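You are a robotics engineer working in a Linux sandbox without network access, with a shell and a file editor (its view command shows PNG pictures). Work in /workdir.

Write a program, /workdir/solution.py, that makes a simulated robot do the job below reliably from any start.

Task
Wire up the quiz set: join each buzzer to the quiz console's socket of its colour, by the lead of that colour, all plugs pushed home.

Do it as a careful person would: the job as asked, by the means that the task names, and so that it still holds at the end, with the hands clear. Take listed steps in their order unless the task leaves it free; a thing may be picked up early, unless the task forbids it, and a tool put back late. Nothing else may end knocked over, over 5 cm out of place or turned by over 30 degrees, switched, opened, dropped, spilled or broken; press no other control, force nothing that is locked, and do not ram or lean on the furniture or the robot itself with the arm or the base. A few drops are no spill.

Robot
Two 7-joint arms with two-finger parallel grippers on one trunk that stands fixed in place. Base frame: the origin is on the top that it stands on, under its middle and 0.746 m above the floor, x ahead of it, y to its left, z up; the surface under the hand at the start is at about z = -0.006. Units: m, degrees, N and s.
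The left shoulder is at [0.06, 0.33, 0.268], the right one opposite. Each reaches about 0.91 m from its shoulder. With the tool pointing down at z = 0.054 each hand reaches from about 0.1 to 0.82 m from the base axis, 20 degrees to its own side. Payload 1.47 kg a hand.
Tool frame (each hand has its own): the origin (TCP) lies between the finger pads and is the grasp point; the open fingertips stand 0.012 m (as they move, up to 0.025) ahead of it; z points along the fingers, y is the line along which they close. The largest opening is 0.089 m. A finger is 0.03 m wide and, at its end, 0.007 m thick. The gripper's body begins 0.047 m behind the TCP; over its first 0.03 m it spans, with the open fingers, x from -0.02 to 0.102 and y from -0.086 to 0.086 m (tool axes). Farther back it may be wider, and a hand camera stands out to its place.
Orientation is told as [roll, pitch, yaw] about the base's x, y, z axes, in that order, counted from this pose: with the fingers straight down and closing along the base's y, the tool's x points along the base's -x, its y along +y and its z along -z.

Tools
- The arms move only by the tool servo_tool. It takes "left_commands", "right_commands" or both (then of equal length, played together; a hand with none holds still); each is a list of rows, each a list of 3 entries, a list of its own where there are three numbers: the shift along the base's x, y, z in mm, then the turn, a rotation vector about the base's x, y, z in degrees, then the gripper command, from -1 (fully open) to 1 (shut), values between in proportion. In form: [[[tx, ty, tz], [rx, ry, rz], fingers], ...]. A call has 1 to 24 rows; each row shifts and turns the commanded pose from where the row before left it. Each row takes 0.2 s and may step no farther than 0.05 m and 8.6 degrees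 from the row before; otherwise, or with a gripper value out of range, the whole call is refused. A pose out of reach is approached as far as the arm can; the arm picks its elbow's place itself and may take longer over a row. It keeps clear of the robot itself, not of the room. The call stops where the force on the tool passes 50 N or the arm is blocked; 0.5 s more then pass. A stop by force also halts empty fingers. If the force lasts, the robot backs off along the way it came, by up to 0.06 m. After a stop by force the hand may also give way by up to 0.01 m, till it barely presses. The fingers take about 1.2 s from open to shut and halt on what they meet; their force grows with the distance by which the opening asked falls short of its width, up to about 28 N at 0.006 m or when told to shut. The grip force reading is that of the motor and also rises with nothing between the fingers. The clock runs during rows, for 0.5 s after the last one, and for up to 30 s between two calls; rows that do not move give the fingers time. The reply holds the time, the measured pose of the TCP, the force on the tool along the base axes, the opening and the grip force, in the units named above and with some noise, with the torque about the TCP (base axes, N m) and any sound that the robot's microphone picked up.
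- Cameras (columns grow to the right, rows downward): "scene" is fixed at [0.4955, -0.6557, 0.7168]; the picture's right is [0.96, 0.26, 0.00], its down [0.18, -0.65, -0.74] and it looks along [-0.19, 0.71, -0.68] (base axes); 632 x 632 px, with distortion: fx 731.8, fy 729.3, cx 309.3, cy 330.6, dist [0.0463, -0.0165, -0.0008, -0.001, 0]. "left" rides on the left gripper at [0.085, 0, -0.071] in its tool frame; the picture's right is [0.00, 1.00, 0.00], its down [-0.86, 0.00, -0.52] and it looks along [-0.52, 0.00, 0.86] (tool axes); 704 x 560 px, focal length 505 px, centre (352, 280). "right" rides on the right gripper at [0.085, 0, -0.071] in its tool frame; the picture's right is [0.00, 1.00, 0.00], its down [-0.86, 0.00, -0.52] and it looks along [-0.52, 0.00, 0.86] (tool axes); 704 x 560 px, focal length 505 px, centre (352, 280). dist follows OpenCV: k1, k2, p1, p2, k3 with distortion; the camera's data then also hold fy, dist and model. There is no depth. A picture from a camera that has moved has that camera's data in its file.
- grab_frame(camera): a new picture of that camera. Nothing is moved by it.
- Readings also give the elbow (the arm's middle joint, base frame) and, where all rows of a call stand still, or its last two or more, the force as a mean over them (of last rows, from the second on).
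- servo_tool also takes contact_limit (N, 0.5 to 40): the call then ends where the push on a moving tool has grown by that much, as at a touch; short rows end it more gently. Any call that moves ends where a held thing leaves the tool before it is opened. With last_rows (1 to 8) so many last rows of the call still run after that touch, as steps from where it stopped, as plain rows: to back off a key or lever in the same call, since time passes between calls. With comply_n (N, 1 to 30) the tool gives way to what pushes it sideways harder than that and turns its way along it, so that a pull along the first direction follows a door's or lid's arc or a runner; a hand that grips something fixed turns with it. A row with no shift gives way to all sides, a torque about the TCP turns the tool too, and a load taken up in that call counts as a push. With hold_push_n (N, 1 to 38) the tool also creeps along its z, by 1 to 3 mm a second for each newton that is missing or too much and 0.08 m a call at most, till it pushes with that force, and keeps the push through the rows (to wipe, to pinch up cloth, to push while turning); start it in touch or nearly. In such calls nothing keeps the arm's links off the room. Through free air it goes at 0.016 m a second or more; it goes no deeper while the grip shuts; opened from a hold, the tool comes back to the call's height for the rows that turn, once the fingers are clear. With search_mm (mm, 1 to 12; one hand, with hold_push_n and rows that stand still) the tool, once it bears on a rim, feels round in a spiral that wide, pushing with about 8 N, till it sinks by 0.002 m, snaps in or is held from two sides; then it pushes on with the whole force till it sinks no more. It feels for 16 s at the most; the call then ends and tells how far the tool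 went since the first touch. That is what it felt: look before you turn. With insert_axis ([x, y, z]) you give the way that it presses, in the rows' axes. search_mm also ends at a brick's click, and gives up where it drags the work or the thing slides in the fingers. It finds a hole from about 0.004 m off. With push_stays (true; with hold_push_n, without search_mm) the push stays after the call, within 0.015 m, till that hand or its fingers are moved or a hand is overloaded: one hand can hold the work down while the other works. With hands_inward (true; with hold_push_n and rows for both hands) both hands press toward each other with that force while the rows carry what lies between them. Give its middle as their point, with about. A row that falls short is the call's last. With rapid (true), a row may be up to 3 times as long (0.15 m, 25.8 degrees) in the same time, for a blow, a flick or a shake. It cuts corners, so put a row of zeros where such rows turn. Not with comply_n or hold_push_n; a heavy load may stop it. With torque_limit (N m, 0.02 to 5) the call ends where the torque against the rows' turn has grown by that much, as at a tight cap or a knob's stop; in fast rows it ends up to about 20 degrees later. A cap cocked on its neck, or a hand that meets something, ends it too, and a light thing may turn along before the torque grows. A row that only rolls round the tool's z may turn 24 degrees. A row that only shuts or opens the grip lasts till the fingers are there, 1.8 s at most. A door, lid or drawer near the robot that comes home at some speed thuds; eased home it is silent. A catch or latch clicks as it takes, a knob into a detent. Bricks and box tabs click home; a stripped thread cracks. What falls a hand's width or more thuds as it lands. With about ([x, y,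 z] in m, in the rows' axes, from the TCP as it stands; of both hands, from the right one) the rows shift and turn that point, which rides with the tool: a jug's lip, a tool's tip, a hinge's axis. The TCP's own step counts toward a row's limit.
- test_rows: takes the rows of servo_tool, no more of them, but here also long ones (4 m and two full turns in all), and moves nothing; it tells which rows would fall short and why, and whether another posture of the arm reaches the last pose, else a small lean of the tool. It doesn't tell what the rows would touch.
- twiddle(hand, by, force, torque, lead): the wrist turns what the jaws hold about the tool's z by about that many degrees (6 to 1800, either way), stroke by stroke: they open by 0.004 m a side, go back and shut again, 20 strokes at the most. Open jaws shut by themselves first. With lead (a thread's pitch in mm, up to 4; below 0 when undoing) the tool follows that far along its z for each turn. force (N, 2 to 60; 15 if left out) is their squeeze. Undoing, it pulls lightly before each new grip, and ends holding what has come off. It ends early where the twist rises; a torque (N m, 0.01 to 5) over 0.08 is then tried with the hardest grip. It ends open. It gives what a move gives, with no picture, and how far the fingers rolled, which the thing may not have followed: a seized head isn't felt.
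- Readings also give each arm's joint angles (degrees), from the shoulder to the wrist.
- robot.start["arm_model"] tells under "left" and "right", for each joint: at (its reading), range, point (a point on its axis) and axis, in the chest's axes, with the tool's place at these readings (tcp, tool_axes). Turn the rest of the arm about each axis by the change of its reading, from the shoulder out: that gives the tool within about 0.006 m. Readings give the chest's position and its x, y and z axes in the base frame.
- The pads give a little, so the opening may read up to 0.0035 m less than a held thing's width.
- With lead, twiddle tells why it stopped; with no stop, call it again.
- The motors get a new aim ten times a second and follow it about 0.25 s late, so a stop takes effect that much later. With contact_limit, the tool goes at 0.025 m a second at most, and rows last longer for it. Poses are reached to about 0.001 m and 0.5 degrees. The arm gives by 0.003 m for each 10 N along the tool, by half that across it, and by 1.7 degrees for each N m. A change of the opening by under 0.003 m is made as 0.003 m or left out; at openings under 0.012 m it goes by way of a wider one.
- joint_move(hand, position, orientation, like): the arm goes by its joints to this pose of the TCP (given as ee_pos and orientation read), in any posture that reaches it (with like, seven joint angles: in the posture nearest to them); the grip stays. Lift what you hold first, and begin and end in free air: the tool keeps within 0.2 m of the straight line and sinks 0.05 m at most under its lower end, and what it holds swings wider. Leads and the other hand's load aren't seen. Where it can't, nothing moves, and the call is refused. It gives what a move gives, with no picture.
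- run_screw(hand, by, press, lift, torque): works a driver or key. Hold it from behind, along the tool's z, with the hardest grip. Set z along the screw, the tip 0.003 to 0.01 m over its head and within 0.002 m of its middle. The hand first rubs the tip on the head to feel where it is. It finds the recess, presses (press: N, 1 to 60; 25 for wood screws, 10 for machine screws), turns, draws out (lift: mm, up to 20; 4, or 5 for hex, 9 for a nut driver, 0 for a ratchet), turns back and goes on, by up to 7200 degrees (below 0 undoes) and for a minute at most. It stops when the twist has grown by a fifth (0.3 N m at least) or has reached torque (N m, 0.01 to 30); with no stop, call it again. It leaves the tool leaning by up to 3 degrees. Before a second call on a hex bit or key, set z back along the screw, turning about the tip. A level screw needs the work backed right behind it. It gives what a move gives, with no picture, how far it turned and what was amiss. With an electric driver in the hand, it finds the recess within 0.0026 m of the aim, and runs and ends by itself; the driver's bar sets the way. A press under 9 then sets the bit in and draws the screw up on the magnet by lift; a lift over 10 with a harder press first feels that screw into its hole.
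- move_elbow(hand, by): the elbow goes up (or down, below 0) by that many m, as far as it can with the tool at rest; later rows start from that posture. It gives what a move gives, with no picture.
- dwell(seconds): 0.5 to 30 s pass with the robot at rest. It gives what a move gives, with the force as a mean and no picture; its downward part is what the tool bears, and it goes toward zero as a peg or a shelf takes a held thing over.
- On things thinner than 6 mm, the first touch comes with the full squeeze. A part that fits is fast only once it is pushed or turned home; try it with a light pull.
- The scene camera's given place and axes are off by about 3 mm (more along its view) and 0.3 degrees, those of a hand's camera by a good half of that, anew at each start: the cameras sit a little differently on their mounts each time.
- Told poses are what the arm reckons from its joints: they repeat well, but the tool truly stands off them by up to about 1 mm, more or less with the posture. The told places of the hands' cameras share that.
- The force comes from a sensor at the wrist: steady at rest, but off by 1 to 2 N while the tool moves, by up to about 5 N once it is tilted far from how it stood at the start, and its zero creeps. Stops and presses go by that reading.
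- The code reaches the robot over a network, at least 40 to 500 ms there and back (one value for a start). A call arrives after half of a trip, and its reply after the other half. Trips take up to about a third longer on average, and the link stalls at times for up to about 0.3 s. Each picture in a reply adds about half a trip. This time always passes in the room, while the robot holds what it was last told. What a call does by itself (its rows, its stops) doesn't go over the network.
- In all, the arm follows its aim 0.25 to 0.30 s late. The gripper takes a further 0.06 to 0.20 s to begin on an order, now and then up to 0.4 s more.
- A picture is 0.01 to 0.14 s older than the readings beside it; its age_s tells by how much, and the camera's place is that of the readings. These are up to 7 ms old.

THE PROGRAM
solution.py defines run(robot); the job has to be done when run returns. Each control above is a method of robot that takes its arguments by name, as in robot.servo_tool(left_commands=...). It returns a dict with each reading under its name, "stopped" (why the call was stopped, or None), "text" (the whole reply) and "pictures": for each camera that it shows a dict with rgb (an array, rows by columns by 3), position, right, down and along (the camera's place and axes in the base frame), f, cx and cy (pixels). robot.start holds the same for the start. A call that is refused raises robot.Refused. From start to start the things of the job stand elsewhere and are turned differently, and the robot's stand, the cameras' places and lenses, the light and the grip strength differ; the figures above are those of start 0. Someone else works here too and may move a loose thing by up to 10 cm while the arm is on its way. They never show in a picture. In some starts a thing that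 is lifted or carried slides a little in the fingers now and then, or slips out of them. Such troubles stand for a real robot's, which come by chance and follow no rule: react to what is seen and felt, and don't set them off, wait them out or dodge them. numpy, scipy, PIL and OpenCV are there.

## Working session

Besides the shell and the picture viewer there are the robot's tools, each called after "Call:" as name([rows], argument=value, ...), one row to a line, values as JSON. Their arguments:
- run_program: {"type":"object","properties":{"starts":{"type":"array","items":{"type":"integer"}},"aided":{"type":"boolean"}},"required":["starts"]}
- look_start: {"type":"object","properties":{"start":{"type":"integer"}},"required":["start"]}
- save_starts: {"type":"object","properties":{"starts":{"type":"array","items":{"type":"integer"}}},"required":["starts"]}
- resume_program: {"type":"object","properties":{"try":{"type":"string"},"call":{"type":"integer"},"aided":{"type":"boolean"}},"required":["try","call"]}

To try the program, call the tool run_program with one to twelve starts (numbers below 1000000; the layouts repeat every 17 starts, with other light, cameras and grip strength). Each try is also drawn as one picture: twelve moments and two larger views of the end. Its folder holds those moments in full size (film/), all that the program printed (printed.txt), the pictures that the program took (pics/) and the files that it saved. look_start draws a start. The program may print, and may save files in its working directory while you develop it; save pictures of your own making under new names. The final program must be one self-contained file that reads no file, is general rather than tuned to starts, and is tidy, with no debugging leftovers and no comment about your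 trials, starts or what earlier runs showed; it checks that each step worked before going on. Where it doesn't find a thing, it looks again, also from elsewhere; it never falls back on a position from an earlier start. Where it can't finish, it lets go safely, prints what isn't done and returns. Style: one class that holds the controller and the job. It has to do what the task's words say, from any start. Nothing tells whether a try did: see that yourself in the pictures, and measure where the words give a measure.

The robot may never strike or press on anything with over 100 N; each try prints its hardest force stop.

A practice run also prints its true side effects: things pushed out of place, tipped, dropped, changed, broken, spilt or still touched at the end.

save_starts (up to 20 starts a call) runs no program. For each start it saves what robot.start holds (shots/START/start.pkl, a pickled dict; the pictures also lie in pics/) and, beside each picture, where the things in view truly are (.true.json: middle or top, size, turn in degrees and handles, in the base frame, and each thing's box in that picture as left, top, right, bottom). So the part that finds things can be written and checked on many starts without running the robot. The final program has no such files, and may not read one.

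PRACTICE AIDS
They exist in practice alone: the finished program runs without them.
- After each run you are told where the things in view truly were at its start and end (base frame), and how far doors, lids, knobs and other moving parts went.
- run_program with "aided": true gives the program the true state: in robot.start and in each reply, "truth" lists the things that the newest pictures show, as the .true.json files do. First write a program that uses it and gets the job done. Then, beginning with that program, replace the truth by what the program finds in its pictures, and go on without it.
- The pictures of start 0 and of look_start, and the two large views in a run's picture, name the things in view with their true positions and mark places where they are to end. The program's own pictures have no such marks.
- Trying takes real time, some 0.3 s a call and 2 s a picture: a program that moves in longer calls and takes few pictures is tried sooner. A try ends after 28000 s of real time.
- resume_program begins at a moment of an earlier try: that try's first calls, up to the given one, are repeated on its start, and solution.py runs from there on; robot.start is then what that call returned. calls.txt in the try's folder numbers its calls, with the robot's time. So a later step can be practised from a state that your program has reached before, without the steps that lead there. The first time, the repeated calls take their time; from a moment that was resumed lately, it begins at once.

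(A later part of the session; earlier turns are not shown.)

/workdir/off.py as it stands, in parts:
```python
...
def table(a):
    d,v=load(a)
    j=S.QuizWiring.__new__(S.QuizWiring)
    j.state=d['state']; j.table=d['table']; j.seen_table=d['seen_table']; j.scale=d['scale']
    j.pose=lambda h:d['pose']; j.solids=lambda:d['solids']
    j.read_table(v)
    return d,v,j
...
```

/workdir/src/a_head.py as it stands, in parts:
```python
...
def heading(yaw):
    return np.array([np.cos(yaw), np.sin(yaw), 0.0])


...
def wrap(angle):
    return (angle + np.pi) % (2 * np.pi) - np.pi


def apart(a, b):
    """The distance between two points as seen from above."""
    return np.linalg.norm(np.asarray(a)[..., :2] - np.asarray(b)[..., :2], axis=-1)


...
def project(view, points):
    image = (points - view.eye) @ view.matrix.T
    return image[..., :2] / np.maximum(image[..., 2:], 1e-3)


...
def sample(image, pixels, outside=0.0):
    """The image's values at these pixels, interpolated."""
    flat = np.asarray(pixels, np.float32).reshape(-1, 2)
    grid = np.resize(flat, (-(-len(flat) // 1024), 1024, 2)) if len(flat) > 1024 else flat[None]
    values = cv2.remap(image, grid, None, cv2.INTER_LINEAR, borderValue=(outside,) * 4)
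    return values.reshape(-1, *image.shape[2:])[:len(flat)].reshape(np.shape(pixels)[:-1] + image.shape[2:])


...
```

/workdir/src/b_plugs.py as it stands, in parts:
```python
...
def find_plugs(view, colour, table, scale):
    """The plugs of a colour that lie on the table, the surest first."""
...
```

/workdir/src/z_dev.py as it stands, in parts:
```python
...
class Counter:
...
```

View /workdir/runs/012_start1/film.png

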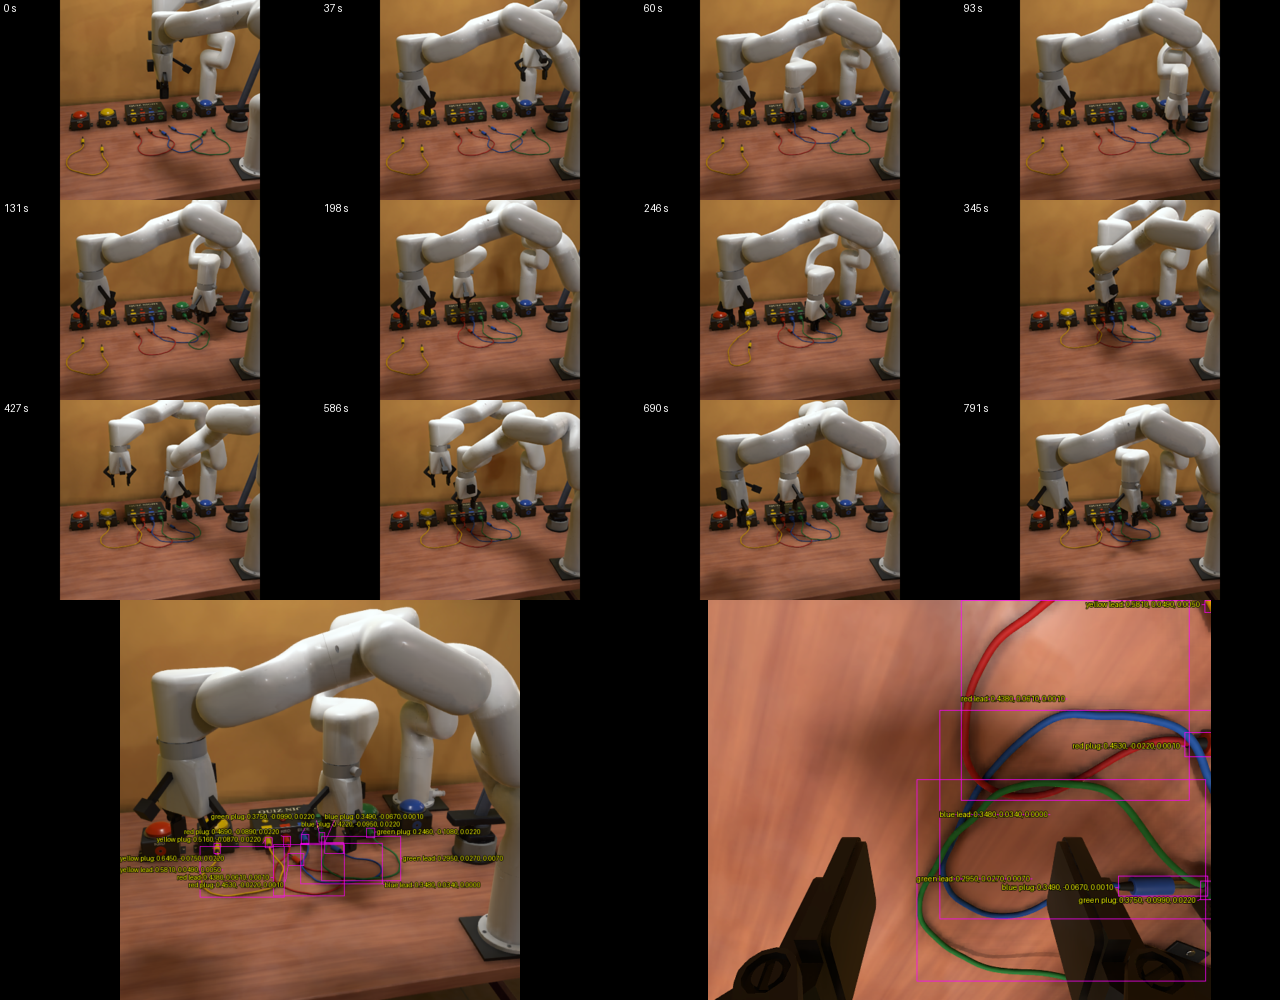

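```bash
cd /workdir && head -75 runs/012_start1/log.txt | cut -c1-220; cat showpk.py off.py
```

```text
[24s c17] sockets: n 8 scale 1.004 table {'right': -6.0, 'left': -5.1} row yaw -84.7
[24s c17]     sock ('green', 'buzzer') {'r': [245.3, -111.2, 22.7]} yaw -85.0 r 13.25
[24s c17]     sock ('blue', 'buzzer') {'r': [111.0, -123.3, 22.4]} yaw -85.0 r 13.30
[24s c17]     sock ('red', 'console') {'r': [469.1, -94.0, 22.0]} yaw -84.9 r 13.40
[24s c17]     sock ('yellow', 'console') {'r': [516.1, -89.7, 22.3]} yaw -84.9 r 13.31
[24s c17]     sock ('green', 'console') {'r': [374.8, -102.4, 21.8]} yaw -84.9 r 13.32
[24s c17]     sock ('blue', 'console') {'r': [421.9, -98.2, 21.9]} yaw -84.9 r 13.39
[24s c17]     sock ('red', 'buzzer') {'l': [779.9, -66.1, 23.4]} yaw -85.0 r 13.29
[24s c17]     sock ('yellow', 'buzzer') {'l': [645.8, -78.4, 22.5]} yaw -85.0 r 13.33
[24s c17] survey 
[27s c19]  look#7 l r(0.512,0.014;-66|1.6) r(0.448,-0.014;-68|1.5) y(0.759,0.036;-82|1.8) y(0.668,0.116;-85|1.8)
[31s c22]  look#8 l r(0.448,-0.013;-67|1.8) r(0.513,0.015;-66|1.8) y(0.669,0.117;-83|1.8) g(0.179,0.040;-126|1.8) b(0.332,-0.021;-61|1.8) b(0.385,0.014;-66|1.8)
[38s c26]  look#9 r r(0.445,-0.015;-71|1.8) g(0.177,0.040;-127|1.8) g(0.135,0.027;-92|1.8) b(0.331,-0.022;-60|1.8) b(0.385,0.014;-66|1.7)
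[38s c26] step r blue barrel (377,30,20|0,0,294) console 0.79
[42s c28]  look#10 r r(0.446,-0.014;-68|1.8) r(0.511,0.015;-66|1.8) b(0.329,-0.022;-60|1.8) b(0.383,0.014;-65|1.8)
[49s c33] PICK#10 ok r blue barrel (374,32,20|0,0,295) ('console', 0) o26 c0.7  dz 0.1 w 13.9
[53s c35]   grip#11 ok  prior [-20.1   0.   18.9] fit [-19.4  -0.5  19.1] 3.1 true [-20.9   0.3  19.1] 3 F0
[68s c46]   push in it sank [20.3 -0.4  0.6] nosnap peak 25
[70s c49]   seat#12 blue console 8.3 true 6.3
[86s c63]   behind blue console 8.3 snap peak 14
[86s c63] step r red barrel (439,5,20|0,0,292) console 0.59
[88s c65]  look#13 r r(0.510,0.015;-66|1.8) r(0.447,-0.013;-64|1.8) b(0.329,-0.022;-55|1.8)
[88s c65] step r green barrel (135,47,20|0,0,268) buzzer 0.93
[91s c67]  look#14 r g(0.134,0.028;-92|1.8) g(0.177,0.041;-131|1.8)
[98s c72] PICK#14 ok r green barrel (135,48,20|0,0,268) ('buzzer', 0) o26 c0.8  dz -0.4 w 13.9
[102s c74]   grip#15 ok  prior [-20.1  -0.5  18.8] fit [-20.8  -0.6  18.8] -0.7 true [-22.3  -0.1  18.6] 0 F1
[123s c84]   push in it sank [29.5  0.8 -0.6] snap peak 21
[127s c86]   SEND right {} the arm was blocked (forearm on something outside); the commanded pose heard None F [ 0.  -0.3  0.3] w 0.0283
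[127s c86]   MISSED right (245,-94,114|2,1,275) at (242,-81,99|2,1,275) [ 48 -19   5 160   6  39 -47] []
[127s c86] step r green barrel (190,56,20|0,0,229) console 1.05
[129s c88]  look#16 r g(0.179,0.040;-136|1.6)
[137s c93] PICK#16 ok r green barrel (200,60,20|0,0,224) ('console', 0) o26 c1.0  dz 0.4 w 13.9
[140s c94]   draw 60.4
[144s c96]   grip#17 ok  prior [-28.1  -0.6  19. ] fit [-28.7  -0.8  19.2] 1.4 true [-30.   -0.   18.9] 2 F0
[163s c104]   push in it sank [28.6  0.2  0.3] snap peak 12
[165s c106] step r red barrel (502,33,20|0,0,294) console 1.54
[167s c108]  look#18 r r(0.447,-0.014;-65|1.8) r(0.511,0.015;-66|1.8)
[175s c113] PICK#18 ok r red barrel (502,33,20|0,0,294) ('console', 0) o26 c1.5  dz -0.4 w 13.9
[178s c115]   grip#19 ok  prior [-20.1  -0.8  18.9] fit [-20.6  -0.9  18.9] -0.8 true [-22.3  -0.1  18.4] 0 F0
[195s c125]   push in it sank [27.6 -0.7 -0.7] snap peak 19
[198s c127] step l yellow barrel (753,57,24|-4,-9,278) buzzer 1.63
[202s c130]  look#20 l y(0.760,0.035;-82|1.8)
[210s c135] PICK#20 ok l yellow barrel (754,57,24|-4,-9,278) ('buzzer', 0) o26 c1.5  dz -0.1 w 13.9
[214s c137]   grip#21 ok  prior [-20.   0.  24.] fit [-19.4   0.9  24.2] 5.1 true [-20.3   0.3  24.8] 0 F0
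[230s c149]   push in it sank [29.5  0.7  0.3] snap peak 22
[233s c151] step r blue pin (340,-37,20|0,0,305) None 2.62
[237s c154]  look#22 r r(0.435,0.011;110|1.4)BAD[-29.6   0.2]173 b(0.330,-0.026;-55|1.8)
[237s c154] step r blue barrel (319,-10,20|0,0,305) None 2.47
[238s c156]  look#23 r r(0.436,0.011;110|1.2)BAD[-29.4   1. ]173 b(0.331,-0.026;-55|1.8)
[246s c161] PICK#23 ok r blue barrel (319,-10,20|0,0,305) None o26 c2.5  dz 0.3 w 13.9
[257s c166]   LAID (320,-9,115|0,0,305)
[258s c168]  look#24 r r(0.440,0.007;108|1.2)BAD[-28.1   3.2]169 b(0.331,-0.030;-56|1.8)
[258s c168] step r blue barrel (320,-13,20|0,0,304) None 2.76
[259s c170]  look#25 r r(0.439,0.007;108|1.2)BAD[-28.3   2.9]169 b(0.331,-0.030;-56|1.8)
[267s c175] PICK#25 ok r blue barrel (320,-14,20|0,0,304) None o26 c2.8  dz 0.0 w 13.9
[278s c180]   LAID (319,-13,114|0,0,304)
[279s c182]  look#26 r r(0.439,0.007;107|1.2)BAD[-28.   3.]168 b(0.332,-0.034;-57|1.8)
[279s c182] step l yellow pin (671,99,20|0,0,277) None 2.85
[283s c185]  look#27 l y(0.634,0.089;-94|1.8)
[283s c185] step l yellow barrel (635,109,20|0,0,266) console 0.91
[289s c191]  look#30 l r(0.440,0.008;132|1.5)BAD[-28.7   4.1]-167 y(0.633,0.088;-94|1.8)
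[296s c196] PICK#30 ok l yellow barrel (635,108,20|0,0,266) ('console', 0) o26 c0.9  dz 0.2 w 13.9
[300s c198]   grip#31 ok  prior [-20.1   0.9  18.1] fit [-19.2   0.8  18.3] 0.5 true [-19.8   0.3  19.6] 0 F1
[319s c210]   push in the arm [29.1  0.8  0.2] snap peak 22
[322s c212] step l red pin (428,21,20|0,0,132) None 2.77
[328s c215]  look#32 l r(0.451,-0.022;-61|1.6) b(0.333,-0.036;-57|1.7)
[328s c215] step l blue cord (304,8,20|0,0,-44) None 3.19
[330s c216]   MISSED right (571,-88,234|0,0,278) at (406,-103,234|0,0,287) [ 24 -11   9 128   2  63 -75] ['row 1: the arm would meet the other arm; short by 0.029 m and 2.0 degrees)']
[331s c217]   MISSED left (304,8,129|0,0,-44) at (430,24,129|0,1,131) [-27  27  72 121 -31  54  13] ['row 1: the arm would meet the other arm; short by 0.005 m and 7.0 degrees)']
[332s c219]  look#33 l r(0.450,-0.020;-61|1.5) b(0.333,-0.036;-57|1.6)
[333s c220]   MISSED right (571,-88,234|0,0,279) at (406,-103,234|0,0,287) [ 24 -11   9 128   2  63 -75] ['row 1: the arm would meet the other arm; short by 0.041 m and 2.0 degrees)']
[334s c221]   MISSED left (304,8,90|0,0,-45) at (429,23,128|0,1,132) [-27  27  71 121 -31  54  13] ['row 1: the arm would meet the other arm; short by 0.006 m and 8.0 degrees)']
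[334s c221] PICK#33 FAILED l blue cord (304,8,20|0,0,-45) None o20 c3.2  dz 108.5 w 20.4
[337s c224]   SEND right {} the force on the tool passed its limit at 72 N (the readings are from  heard None F [-0.4 -1.  -2.6] w 0.0605
[337s c224]   MISSED right (571,-88,234|0,0,279) at (461,-84,232|2,-4,293) [ 22  -4  10 121   0  57 -81] []
import sys,pickle,cv2,numpy as np
from PIL import Image
# showpk.py out.png cols scale run:n ...
out,cols,sc=sys.argv[1],int(sys.argv[2]),float(sys.argv[3])
import glob
ims=[]
for a in sys.argv[4:]:
    r,n=a.split(':')
    f=glob.glob(f"runs/{int(r.split(chr(46))[0]):03d}_start{(r.split(chr(46))+[chr(42)])[1]}/*_{int(n):03d}.pkl")[0]
    d=pickle.load(open(f,'rb'))
    im=cv2.imdecode(d['picture']['jpg'],1)
    im=cv2.resize(im,None,fx=sc,fy=sc,interpolation=cv2.INTER_AREA if sc<1 else cv2.INTER_CUBIC)
    cv2.putText(im,a,(3,14),0,0.5,(255,255,255),1)
    ims.append(im)
while len(ims)%cols: ims.append(ims[0]*0)
Image.fromarray(np.vstack([np.hstack(ims[i:i+cols]) for i in range(0,len(ims),cols)])).save(out)
"""offline harness: rebuild a view from a table_NNN.pkl"""
import pickle,glob,cv2,numpy as np,importlib.util,sys
from PIL import Image
spec=importlib.util.spec_from_loader('S',None); S=importlib.util.module_from_spec(spec)
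exec(''.join(open('/workdir/src/'+f).read() for f in ('a_head.py','b_plugs.py','c_job.py')),S.__dict__)
def load(a):
    r,n=a.split(':')
    f=glob.glob(f"/workdir/runs/{int(r.split(chr(46))[0]):03d}_start{(r.split(chr(46))+[chr(42)])[1]}/*_{int(n):03d}.pkl")[0]
    d=pickle.load(open(f,'rb'))
    d['picture']['rgb']=cv2.imdecode(d['picture']['jpg'],1)
    v=S.make_view(d['picture']); v.hand=d['hand']
    return d,v
def table(a):
    d,v=load(a)
    j=S.QuizWiring.__new__(S.QuizWiring)
    j.state=d['state']; j.table=d['table']; j.seen_table=d['seen_table']; j.scale=d['scale']
    j.pose=lambda h:d['pose']; j.solids=lambda:d['solids']
    j.read_table(v)
    return d,v,j
def draw(v,pts,im,c=(255,255,255),closed=False):
    cv2.polylines(im,[np.int32(np.round(S.project(v,np.asarray(pts))*16))],closed,c,1,cv2.LINE_AA,4)
```

```bash
cd /workdir && ls shots/1 shots/1/pics; cat dev.py; python3 - <<'E'
from PIL import Image
ims=[Image.open(f'/workdir/shots/{s}/pics/000_scene.png').convert('RGB') for s in (1,6,0,4)]
W=Image.new('RGB',(1264,1264))
for i,im in enumerate(ims): W.paste(im.resize((632,632)),((i%2)*632,(i//2)*632))
W.save('/workdir/view/a.png')
E
```

```text
shots/1:
pics
start.pkl

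shots/1/pics:
000_left.json
000_left.png
000_left.true.json
000_right.json
000_right.png
000_right.true.json
000_scene.json
000_scene.png
000_scene.true.json
import json, cv2, numpy as np, pickle
def load(path):
    d=json.load(open(path[:-4]+'.json')); d={k:(np.array(v,float) if isinstance(v,list) else v) for k,v in d.items()}
    d['rgb']=cv2.imread(path)[:,:,::-1].copy(); return d
def ray(c,uv):
    u,v=uv
    if 'dist' in c:
        K=np.array([[c['f'],0,c['cx']],[0,c['fy'],c['cy']],[0,0,1]])
        x,y=cv2.undistortPoints(np.array([[[u,v]]],float),K,np.array(c['dist'],float))[0,0]
    else: x,y=(u-c['cx'])/c['f'],(v-c['cy'])/c['f']
    d=x*c['right']+y*c['down']+c['along']; return d/np.linalg.norm(d)
def tri(obs):
    A=np.zeros((3,3));b=np.zeros(3)
    for c,uv in obs:
        d=ray(c,uv);M=np.eye(3)-np.outer(d,d);A+=M;b+=M@c['position']
    p=np.linalg.solve(A,b)
    return p,[np.linalg.norm(np.cross(p-c['position'],ray(c,uv)))*1000 for c,uv in obs]
def onz(c,uv,z):
    d=ray(c,uv); return c['position']+d*(z-c['position'][2])/d[2]
def proj(c,p):
    q=np.asarray(p)-c['position']; z=q@c['along']
    return np.stack([c['cx']+c['f']*(q@c['right'])/z,c['cy']+c['f']*(q@c['down'])/z],-1)
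```

View /workdir/view/a.png

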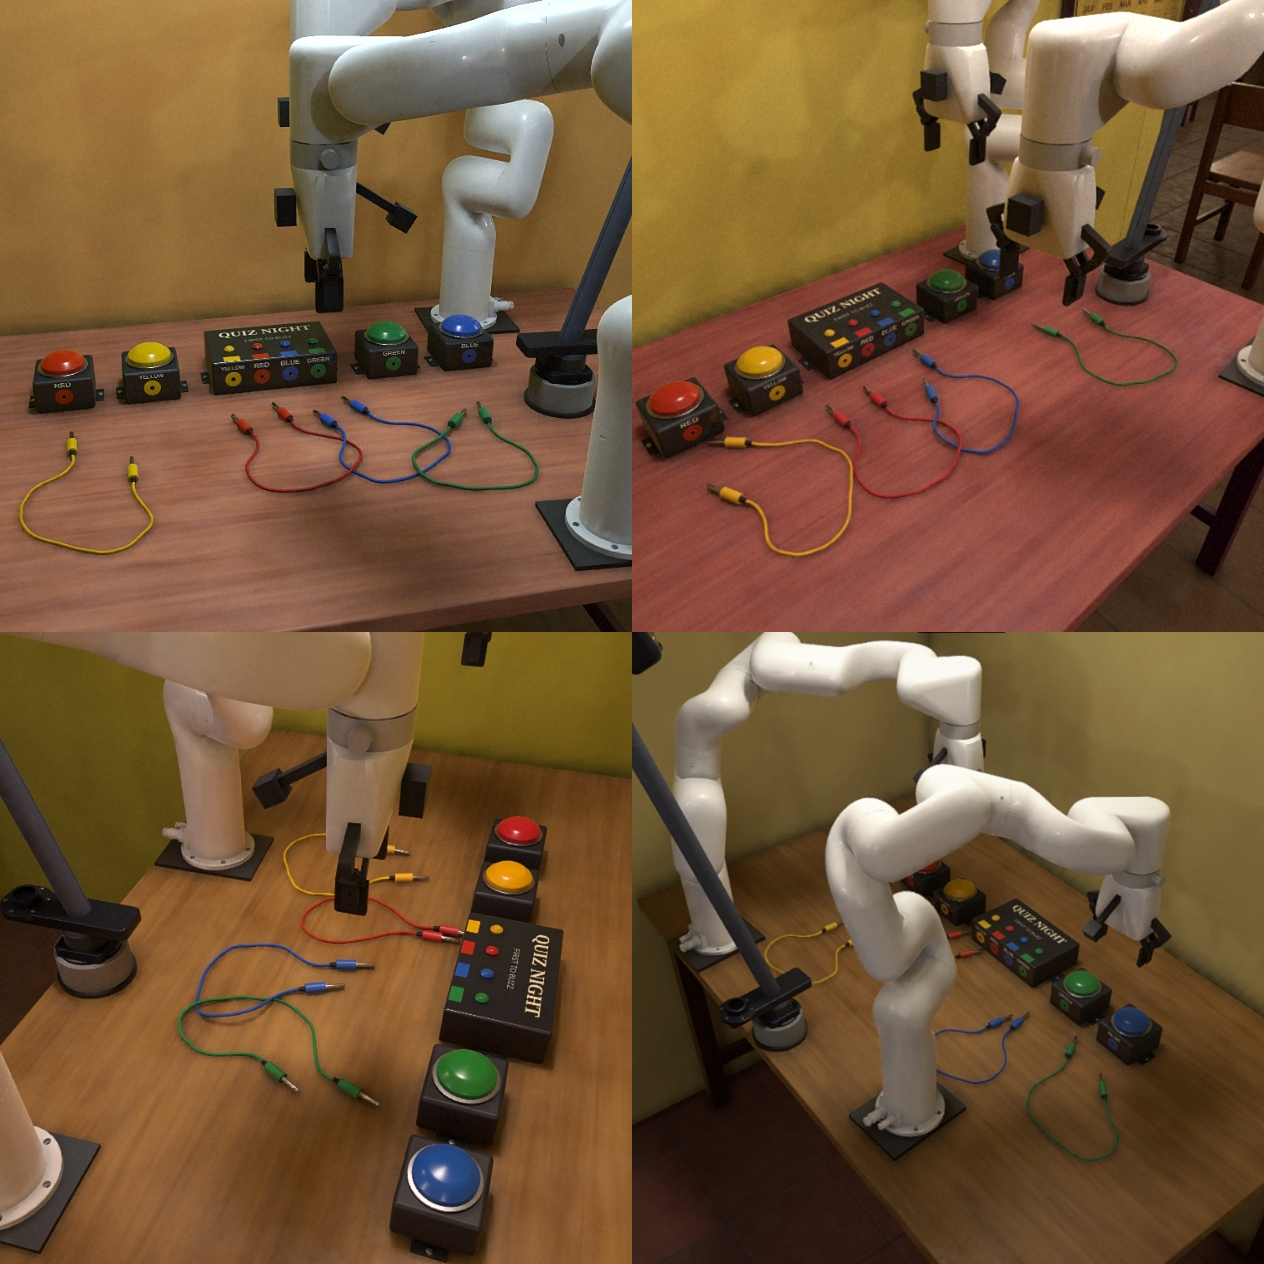

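```bash
cd /workdir && sed -n 1,58p runs/012_start6/log.txt | cut -c1-190; echo ...; grep -v "look#" runs/012_start6/log.txt | sed -n '/c256/,$p' | cut -c1-170
```

```text
[21s c19] sockets: n 8 scale 1.020 table {'right': -5.2} row yaw -96.2
[21s c19]     sock ('green', 'buzzer') {'r': [306.0, -178.3, 23.1]} yaw -95.1 r 13.65
[21s c19]     sock ('blue', 'buzzer') {'r': [171.3, -166.4, 23.3]} yaw -95.2 r 13.69
[21s c19]     sock ('red', 'console') {'r': [529.2, -198.8, 23.6]} yaw -94.8 r 13.68
[21s c19]     sock ('yellow', 'console') {'r': [576.8, -202.9, 23.6]} yaw -94.8 r 13.59
[21s c19]     sock ('green', 'console') {'r': [433.2, -190.9, 23.3]} yaw -94.8 r 13.63
[21s c19]     sock ('blue', 'console') {'r': [481.2, -194.8, 23.4]} yaw -94.8 r 13.68
[21s c19]     sock ('red', 'buzzer') {'r': [839.5, -229.0, 22.6]} yaw -94.9 r 13.67
[21s c19]     sock ('yellow', 'buzzer') {'r': [704.2, -216.5, 23.3]} yaw -95.1 r 13.64
[21s c19] survey 
[24s c21]  look#9 r r(0.587,-0.122;-95|1.8) r(0.657,-0.129;-93|1.8) y(0.807,-0.200;-50|1.8) y(0.857,-0.116;-69|1.8)
[26s c23]  look#10 r r(0.587,-0.119;-95|1.8) r(0.658,-0.125;-93|1.8) b(0.458,-0.134;-97|1.8) b(0.512,-0.065;-117|1.8)
[30s c26]  look#11 r g(0.129,0.012;-109|1.8) g(0.232,-0.030;-84|1.8) b(0.458,-0.133;-96|1.7)
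[30s c26] step r red barrel (589,-98,20|0,0,265) console 0.76
[36s c29]  look#12 r r(0.658,-0.125;-94|1.8) r(0.588,-0.119;-95|1.8) b(0.512,-0.065;-117|1.8) b(0.458,-0.134;-96|1.7)
[45s c35] PICK#12 ok r red barrel (590,-98,20|0,0,265) ('console', 0) o26 c0.6  dz 0.7 w 14.3
[48s c37]   grip#13 ok  prior [-20.4   0.   18.4] fit [-19.9  -2.7  18.6] -0.3 true [-21.5  -0.2  19. ] 0 F0
[63s c47]   push in it sank [20.6 -0.4  1. ] nosnap peak 25
[66s c50]   seat#14 red console 9.3 true 8.1
[84s c65]   behind red console 9.3 snap peak 18
[84s c65] step r blue barrel (521,-47,21|0,0,243) console 0.72
[86s c67]  look#15 r b(0.476,-0.082;-126|1.7) b(0.454,-0.133;-91|1.8)
[86s c67] step r green barrel (137,35,21|0,0,251) buzzer 0.97
[90s c69]  look#16 r g(0.130,0.013;-109|1.8) g(0.233,-0.029;-85|1.8)
[99s c75] PICK#16 ok r green barrel (137,32,21|0,0,251) ('buzzer', 0) o26 c0.8  dz 0.1 w 14.3
[104s c77]   grip#17 ok  prior [-20.4  -2.7  18.6] fit [-20.7  -2.4  18.8] -0.6 true [-21.    0.1  18.3] 0 F0
[119s c88]   push in it sank [30.   0.3  0.5] snap peak 24
[122s c90] step r green barrel (231,-9,21|0,0,275) console 1.17
[124s c92]  look#18 r g(0.241,-0.034;-114|1.7)
[133s c97] PICK#18 ok r green barrel (253,-8,21|0,0,246) ('console', 0) o26 c1.2  dz -0.1 w 14.0
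[136s c98]   draw 59.4
[140s c100]   grip#19 ok  prior [-28.6  -2.4  18.8] fit [-28.4  -2.6  19.2] -0.4 true [-28.6  -0.2  18.9] 0 F0
[157s c110]   push in it sank [20.9  0.   0.7] nosnap peak 26
[159s c113]   seat#20 green console 9.6 true 9.1
[179s c129]   behind green console 9.6 snap peak 22
[179s c129] step r yellow barrel (790,-185,24|2,-10,310) console 1.75
[181s c131]  look#21 r y(0.807,-0.199;-50|1.8) y(0.857,-0.116;-70|1.8)
[189s c136] PICK#21 ok r yellow barrel (790,-184,24|2,-10,310) ('console', 0) o20 c1.6  dz 2.5 w 14.0
[194s c138]   grip#22 ok  prior [-20.3  -2.6  24.2] fit [-18.5  -2.3  25. ] 5.5 true [-22.1   0.5  27.1] 0 F0
[201s c141]   push OUT the hel [16.5  1.6  6.9] nosnap peak 2
[209s c147]  look#23 r r(0.659,-0.125;-88|1.8) y(0.576,-0.200;-97|1.5)BAD[12.7 -3.7]-2 b(0.475,-0.082;-125|1.6) b(0.451,-0.134;-101|1.4)BAD[-1.  -4.8]-10
[209s c147] step r yellow barrel (578,-180,21|0,0,263) console 0.86
[210s c149]  look#24 r y(0.578,-0.192;-95|1.8) b(0.452,-0.135;-118|1.2)BAD[ 0.3 -4.3]-27
[218s c154] PICK#24 ok r yellow barrel (579,-172,21|0,0,265) ('console', 0) o26 c0.8  dz 1.8 w 13.7
[220s c155]   SEND right {} the held thing left the tool; the commanded pose is now the measured o heard None F [-0.2  0.2 -0.1] w 0.0
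[220s c155]   MISSED right (586,-125,42|0,0,265) at (578,-173,107|0,0,265) [ 10  22   7 109  -3  49 -66] []
[223s c159]  look#25 r r(0.658,-0.098;90|1.2)BAD[-29.4  -2.8]178 y(0.575,-0.194;-96|1.7)BAD[ 6.7 -4.7]-2 b(0.455,-0.105;91|1.2)BAD[-29.8  -1. ]-178
[223s c159] step r yellow barrel (578,-166,21|0,0,264) console 1.38
[225s c161]  look#26 r r(0.659,-0.097;88|1.2)BAD[-29.6  -2.6]176 y(0.576,-0.195;-96|1.7)BAD[ 7.7 -4.5]-2 b(0.451,-0.134;-101|1.6)BAD[-1.1 -4.7]-10
[232s c166] PICK#26 ok r yellow barrel (578,-167,21|0,0,264) ('console', 0) o26 c1.3  dz 1.4 w 14.0
[234s c167]   SEND right {} the held thing left the tool; the commanded pose is now the measured o heard None F [-0.1  0.3 -0.2] w 0.0
[234s c167]   MISSED right (586,-117,42|0,0,265) at (577,-167,107|0,0,265) [ 10  22   8 109  -4  49 -64] []
[238s c171]  look#27 r r(0.658,-0.097;89|1.3)BAD[-30.1  -2.3]176 y(0.577,-0.195;-94|1.7)BAD[ 7.7 -2.8]1 b(0.451,-0.134;-100|1.6)BAD[-1.1 -4.6]-9
[238s c171] step r yellow barrel (578,-175,21|0,0,266) console 1.45
[239s c173]  look#28 r r(0.659,-0.103;90|1.1)BAD[-23.8  -2.4]177 y(0.576,-0.194;-96|1.7)BAD[ 6.5 -4.1]-1 b(0.454,-0.134;-95|1.2)
[239s c173] step r yellow barrel (579,-166,21|0,0,264) console 2.71
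[241s c175]  look#29 r r(0.658,-0.097;89|1.2)BAD[-30.1  -2.3]176 y(0.575,-0.195;-96|1.7)BAD[ 7.6 -4.9]-1 b(0.451,-0.134;-103|1.5)BAD[-1.4 -5.4]-12
[249s c180] PICK#29 ok r yellow barrel (577,-175,21|0,0,264) ('console', 0) o26 c2.1  dz 1.6 w 14.0
...
[376s c256] PICK#41 ok l blue pin (484,-120,21|0,0,268) None o20 c3.0  dz -0.5 w 5.9
[378s c257]   draw 44.6
[389s c262]   LAID (385,-146,115|0,0,264)
[390s c264] step r blue barrel (406,-104,21|0,0,245) buzzer 1.16
[403s c272] PICK#43 ok r blue barrel (407,-101,21|0,0,245) ('buzzer', -7) o26 c1.1  dz 0.3 w 14.0
[408s c274]   grip#44 ok  prior [-20.4  -2.3  18.6] fit [-20.5  -2.4  18.8] -0.3 true [-21.6   0.4  18.5] 0 F0
[424s c285]   push in it sank [28.4  0.8  0.8] snap peak 23
[428s c287]   SEND right {} the arm was blocked (forearm on something outside); the commanded pose heard None F [-0.2  0.3  0.1] w 0.028
[428s c287]   MISSED right (182,-149,115|3,7,264) at (181,-151,89|3,7,264) [ 26 -43  30 173  34  54 -58] []
[428s c287] survey 
[434s c291]   SEND right {} the arm was blocked (forearm on something outside); the commanded pose heard None F [0.1 0.4 0.3] w 0.0888
[434s c291]   MISSED right (520,-26,287|13,-1,264) at (179,-150,105|3,7,264) [ 22 -49  33 172  37  61 -61] []
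[442s c297] step r blue cord (507,-59,21|0,0,137) None 3.14
[456s c304] PICK#48 ok r blue cord (503,-54,21|0,0,153) None o20 c3.0  dz 0.2 w 3.6
[460s c305]   MISSED right (550,-92,56|0,0,153) at (545,-92,53|0,1,153) [  9  29  19 111 -13  43  62] []
[460s c305]   draw 56.0
[466s c306]   SEND right {} the arm was blocked; the commanded pose is now the measured one heard None F [ 4.4 -8.  -0.7] w 0.0036
[466s c306]   MISSED right (422,30,51|0,0,276) at (475,-38,58|-5,-1,267) [  4  27  35 116 -28  47 -31] []
[471s c307]   MISSED right (504,-54,51|0,0,153) at (498,-46,52|0,-1,154) [ 15  25  19 117 -13  39  68] []
[474s c309]   LAID (498,-47,116|0,-1,154)
[475s c311] step l blue pin (442,42,21|0,0,108) None 2.93
[492s c320] PICK#50 ok l blue pin (441,42,21|0,0,110) None o20 c2.8  dz -0.3 w 5.9
[495s c321]   draw 58.4
[507s c327]   LAID (492,-6,114|0,0,264)
[508s c329] step r blue barrel (487,16,20|0,0,210) console 1.27
[521s c337] PICK#52 ok r blue barrel (489,19,21|0,0,210) ('console', 0) o20 c1.2  dz 0.8 w 14.0
[524s c338]   MISSED right (542,49,56|9,-16,210) at (539,42,51|8,-15,209) [ 22  32  16 111 -28  22  30] []
[524s c338]   draw 54.4
[528s c339]   MISSED right (490,-119,42|0,0,265) at (492,-112,46|1,0,266) [ -4  22  31 125 -17  37 -47] []
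[533s c340]   MISSED right (470,61,51|0,0,264) at (476,46,47|-2,0,262) [ 16  36  31 104 -26  48 -23] []
[537s c341]   MISSED right (490,19,51|0,0,210) at (483,35,56|1,-1,212) [ 20  31  23 108 -18  43  21] []
[540s c343]   LAID (482,35,115|1,-1,212)
[541s c345] step l yellow pin (605,-163,22|-3,-4,45) None 4.06
[552s c349] step l yellow cord (599,-125,21|0,0,254) None 3.94
[559s c352] step l yellow barrel (574,-180,23|-4,-4,262) console 2.07
[564s c357]   MISSED left (574,-180,130|-4,-4,262) at (589,-170,128|-7,-2,262) [ 47  57 -12  49  15  68 119] ['row 2: the arm would meet the other arm; short by 0.018 m a
[566s c359]   MISSED left (577,-178,93|-4,-4,262) at (588,-170,125|-7,-2,262) [ 48  57 -12  50  15  68 119] ['row 1: the arm would meet the other arm; short by 0.036 m an
[566s c359] PICK#58 FAILED l yellow barrel (577,-178,23|-4,-4,262) ('console', 7) o26 c2.0  dz 102.5 w 26.0
[569s c363] step l yellow barrel (580,-168,23|-3,-4,261) console 2.53
[571s c364]   MISSED left (580,-168,130|-3,-4,261) at (586,-167,130|-7,-2,262) [ 48  56 -12  50  14  68 119] ['row 1: the arm would meet the other arm; short by 0.006 m a
[572s c366]   MISSED left (580,-168,93|-3,-4,261) at (586,-167,129|-7,-2,262) [ 48  56 -12  50  14  68 119] ['row 1: the arm would meet the other arm; short by 0.037 m an
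[572s c366] PICK#60 FAILED l yellow barrel (580,-168,23|-3,-4,261) ('console', 7) o20 c2.5  dz 106.1 w 19.9
[576s c370] step r yellow barrel (579,-178,21|0,0,261) console 3.94
[589s c378] PICK#62 ok r yellow barrel (582,-165,21|0,0,261) ('console', 0) o20 c2.7  dz 1.1 w 14.0
[592s c379]   draw 60.0
[596s c381]   grip#63 UNFIT  prior [-28.6  -2.4  18.8] fit [-28.6  -2.4  18.8] 0.0 true [-11.2  -1.3  -1.3] 1 F0
[606s c386]   LAID (573,-121,115|0,-1,264)
[607s c388] step l yellow barrel (572,-122,21|0,0,261) console 2.67
[621s c396] PICK#65 ok l yellow barrel (572,-122,21|0,0,261) ('console', 7) o26 c2.6  dz -0.4 w 14.3
[624s c398]   grip#66 ok  prior [-20.4   0.   16.2] fit [-19.8  -1.9  16.4] 3.5 true [-19.6  -0.1  18.3] 3 F1
[674s c442] END real 782
```

```bash
cd /workdir && python3 showpk.py view/a.png 3 0.7 12.1:22 12.6:25 12.0:11 12.0:25 12.2:18 12.7:19
```

```text
(no output)
```

View /workdir/view/a.png

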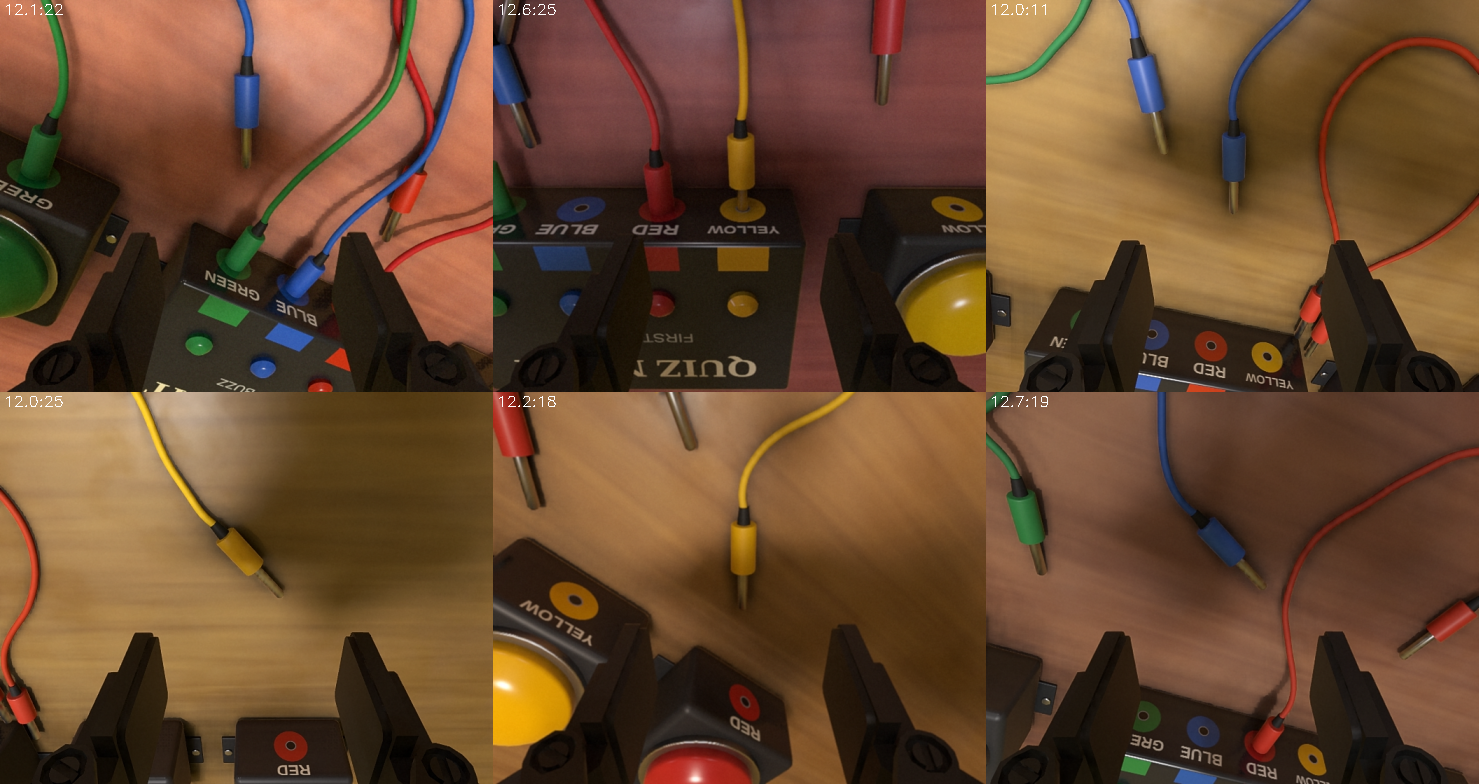

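```bash
cd /workdir
nproc; ls runs/*/table_*.pkl | cut -d/ -f2 | uniq -c
cat > t_find.py <<'E'
import sys,glob,pickle,numpy as np
from multiprocessing import Pool
from off import *
def one(a):
    try: d,v,j=table(a)
    except KeyError: return a,[]
    out=[]
    for c in S.COLOURS:
        tr=[]
        for t in d['truth'] or ():
            if t['name']==c+' plug':
                yaw=(t['yaw']+90)*S.DEG; f=np.array(t['centre'])+0.005*S.heading(yaw)
                tr.append([f,yaw,f[2]-d['table'],False])
        for p in S.find_plugs(v,c,v.table,d['scale']):
            mid=p.front-0.014*S.heading(p.yaw)
            best=min(tr,key=lambda t:S.apart(t[0]-0.014*S.heading(t[1]),mid),default=None)
            e=S.apart(best[0]-0.014*S.heading(best[1]),mid) if best else 1
            dy=abs(S.wrap(p.yaw-best[1]))/S.DEG if best else 0
            kind='false' if e>0.012 else 'rev' if dy>120 else 'off' if dy>10 else 'ok'
            if best and e<0.04 and best[2]>0.016: kind='raised'
            if kind in('ok','off'): best[3]=True
            out.append((kind,c,round(float(p.sureness),2),np.round(S.project(v,mid)).astype(int).tolist()))
        for f,yaw,h,got in tr:
            px=S.project(v,f+np.outer([0.0,-0.014,-0.028,-0.04],S.heading(yaw)))
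            if not got and h<0.016 and S.sample(np.float32(v.hidden),px,1.0).max()==0: out.append(('miss',c,0,np.round(px[1]).astype(int).tolist()))
    return a,out
if __name__=='__main__':
    names=[]
    for f in sorted(glob.glob('runs/0[1-9]*/table_*.pkl')):
        r,s=f.split('/')[1].split('_start'); 
        if int(r)>=int(sys.argv[1]): names.append(f"{int(r)}.{s}:{int(f[-7:-4])}")
    res=Pool(4).map(one,names)
    from collections import Counter
    print(Counter(o[0] for a,out in res for o in out))
    print('ok sureness pct',np.percentile([o[2] for a,out in res for o in out if o[0]=='ok'],[0,2,5,10,25,50]))
    for k in ('rev','false','off','miss'):
        print(k,' '.join(f"{a}{o[1][0]}{o[2] or ''}@{o[3][0]},{o[3][1]}" for a,out in res for o in out if o[0]==k)[:1800])
E
time python3 t_find.py 11
```

```text
2
      4 006_start10
     19 007_start10
     25 011_start2
     18 011_start3
     26 011_start5
     18 012_start0
     81 012_start1
     19 012_start2
     14 012_start5
     46 012_start6
     14 012_start7
Counter({'ok': 444, 'raised': 50, 'rev': 40, 'miss': 28, 'off': 19, 'false': 3})
ok sureness pct [1.07   1.2772 1.38   1.53   1.7    1.785 ]
rev 11.2:12r1.33@30,49 11.2:37r1.03@170,4 12.0:11r1.08@462,442 12.0:25r1.39@40,447 12.0:25r1.05@28,452 12.1:22r1.39@579,274 12.1:23r1.21@567,329 12.1:24r1.21@563,342 12.1:25r1.2@569,331 12.1:26r1.17@569,330 12.1:30r1.5@32,424 12.1:37r1.2@419,455 12.1:38r1.29@576,323 12.1:39r1.29@576,323 12.1:40r1.32@584,313 12.1:41r1.31@586,313 12.1:42r1.25@599,300 12.1:44r1.32@601,299 12.1:46r1.32@601,286 12.1:47r1.32@601,286 12.1:48r1.28@618,285 12.1:54r1.31@622,256 12.1:60r1.38@303,316 12.1:64r1.26@306,316 12.1:65r1.38@622,242 12.1:66r1.37@619,239 12.1:67r1.21@569,338 12.1:68r1.38@616,254 12.1:70r1.26@563,347 12.1:83r1.35@292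,315 12.1:87b1.42@625,401 12.2:18r1.3@30,45 12.6:25r1.17@560,39 12.6:25b1.23@23,105 12.6:26r1.23@557,47 12.6:27r1.25@561,45 12.6:28r1.1@564,47 12.6:29r1.24@554,47 12.6:30r1.11@563,39 12.7:19r1.47@656,321
false 11.5:36g1.03@277,519 12.6:40y1.18@454,343 12.6:41y1.2@611,270
off 11.2:39r1.8@502,239 11.2:40r1.59@453,375 11.3:19r1.13@655,228 12.0:18r1.22@475,503 12.0:18r1.09@484,531 12.1:30r1.06@34,438 12.1:71r1.42@352,234 12.1:84r1.51@362,235 12.5:15y1.23@632,360 12.5:25r1.07@83,357 12.6:23b1.42@43,198 12.6:24b1.22@21,108 12.6:26b1.57@26,127 12.6:27b1.58@27,122 12.6:34b1.47@22,137 12.6:35b1.48@52,225 12.6:37b1.29@358,308 12.6:53b1.7@390,243 12.7:19r1.25@668,327
miss 11.5:8y@646,321 12.1:22r@581,273 12.1:23r@567,327 12.1:24r@564,339 12.1:25r@569,329 12.1:26r@568,328 12.1:37r@420,451 12.1:38r@578,320 12.1:39r@578,321 12.1:40r@585,311 12.1:41r@586,311 12.1:42r@594,296 12.1:44r@602,294 12.1:46r@602,284 12.1:47r@602,284 12.1:48r@613,282 12.1:54r@623,254 12.1:60r@305,314 12.1:64r@311,313 12.1:65r@625,244 12.1:66r@622,238 12.1:67r@570,339 12.1:68r@619,253 12.1:70r@566,344 12.1:83r@294,313 12.5:8y@650,322 12.6:38b@235,321 12.6:43b@469,208
real	0m14.695s
user	0m25.388s
sys	0m2.632s
```

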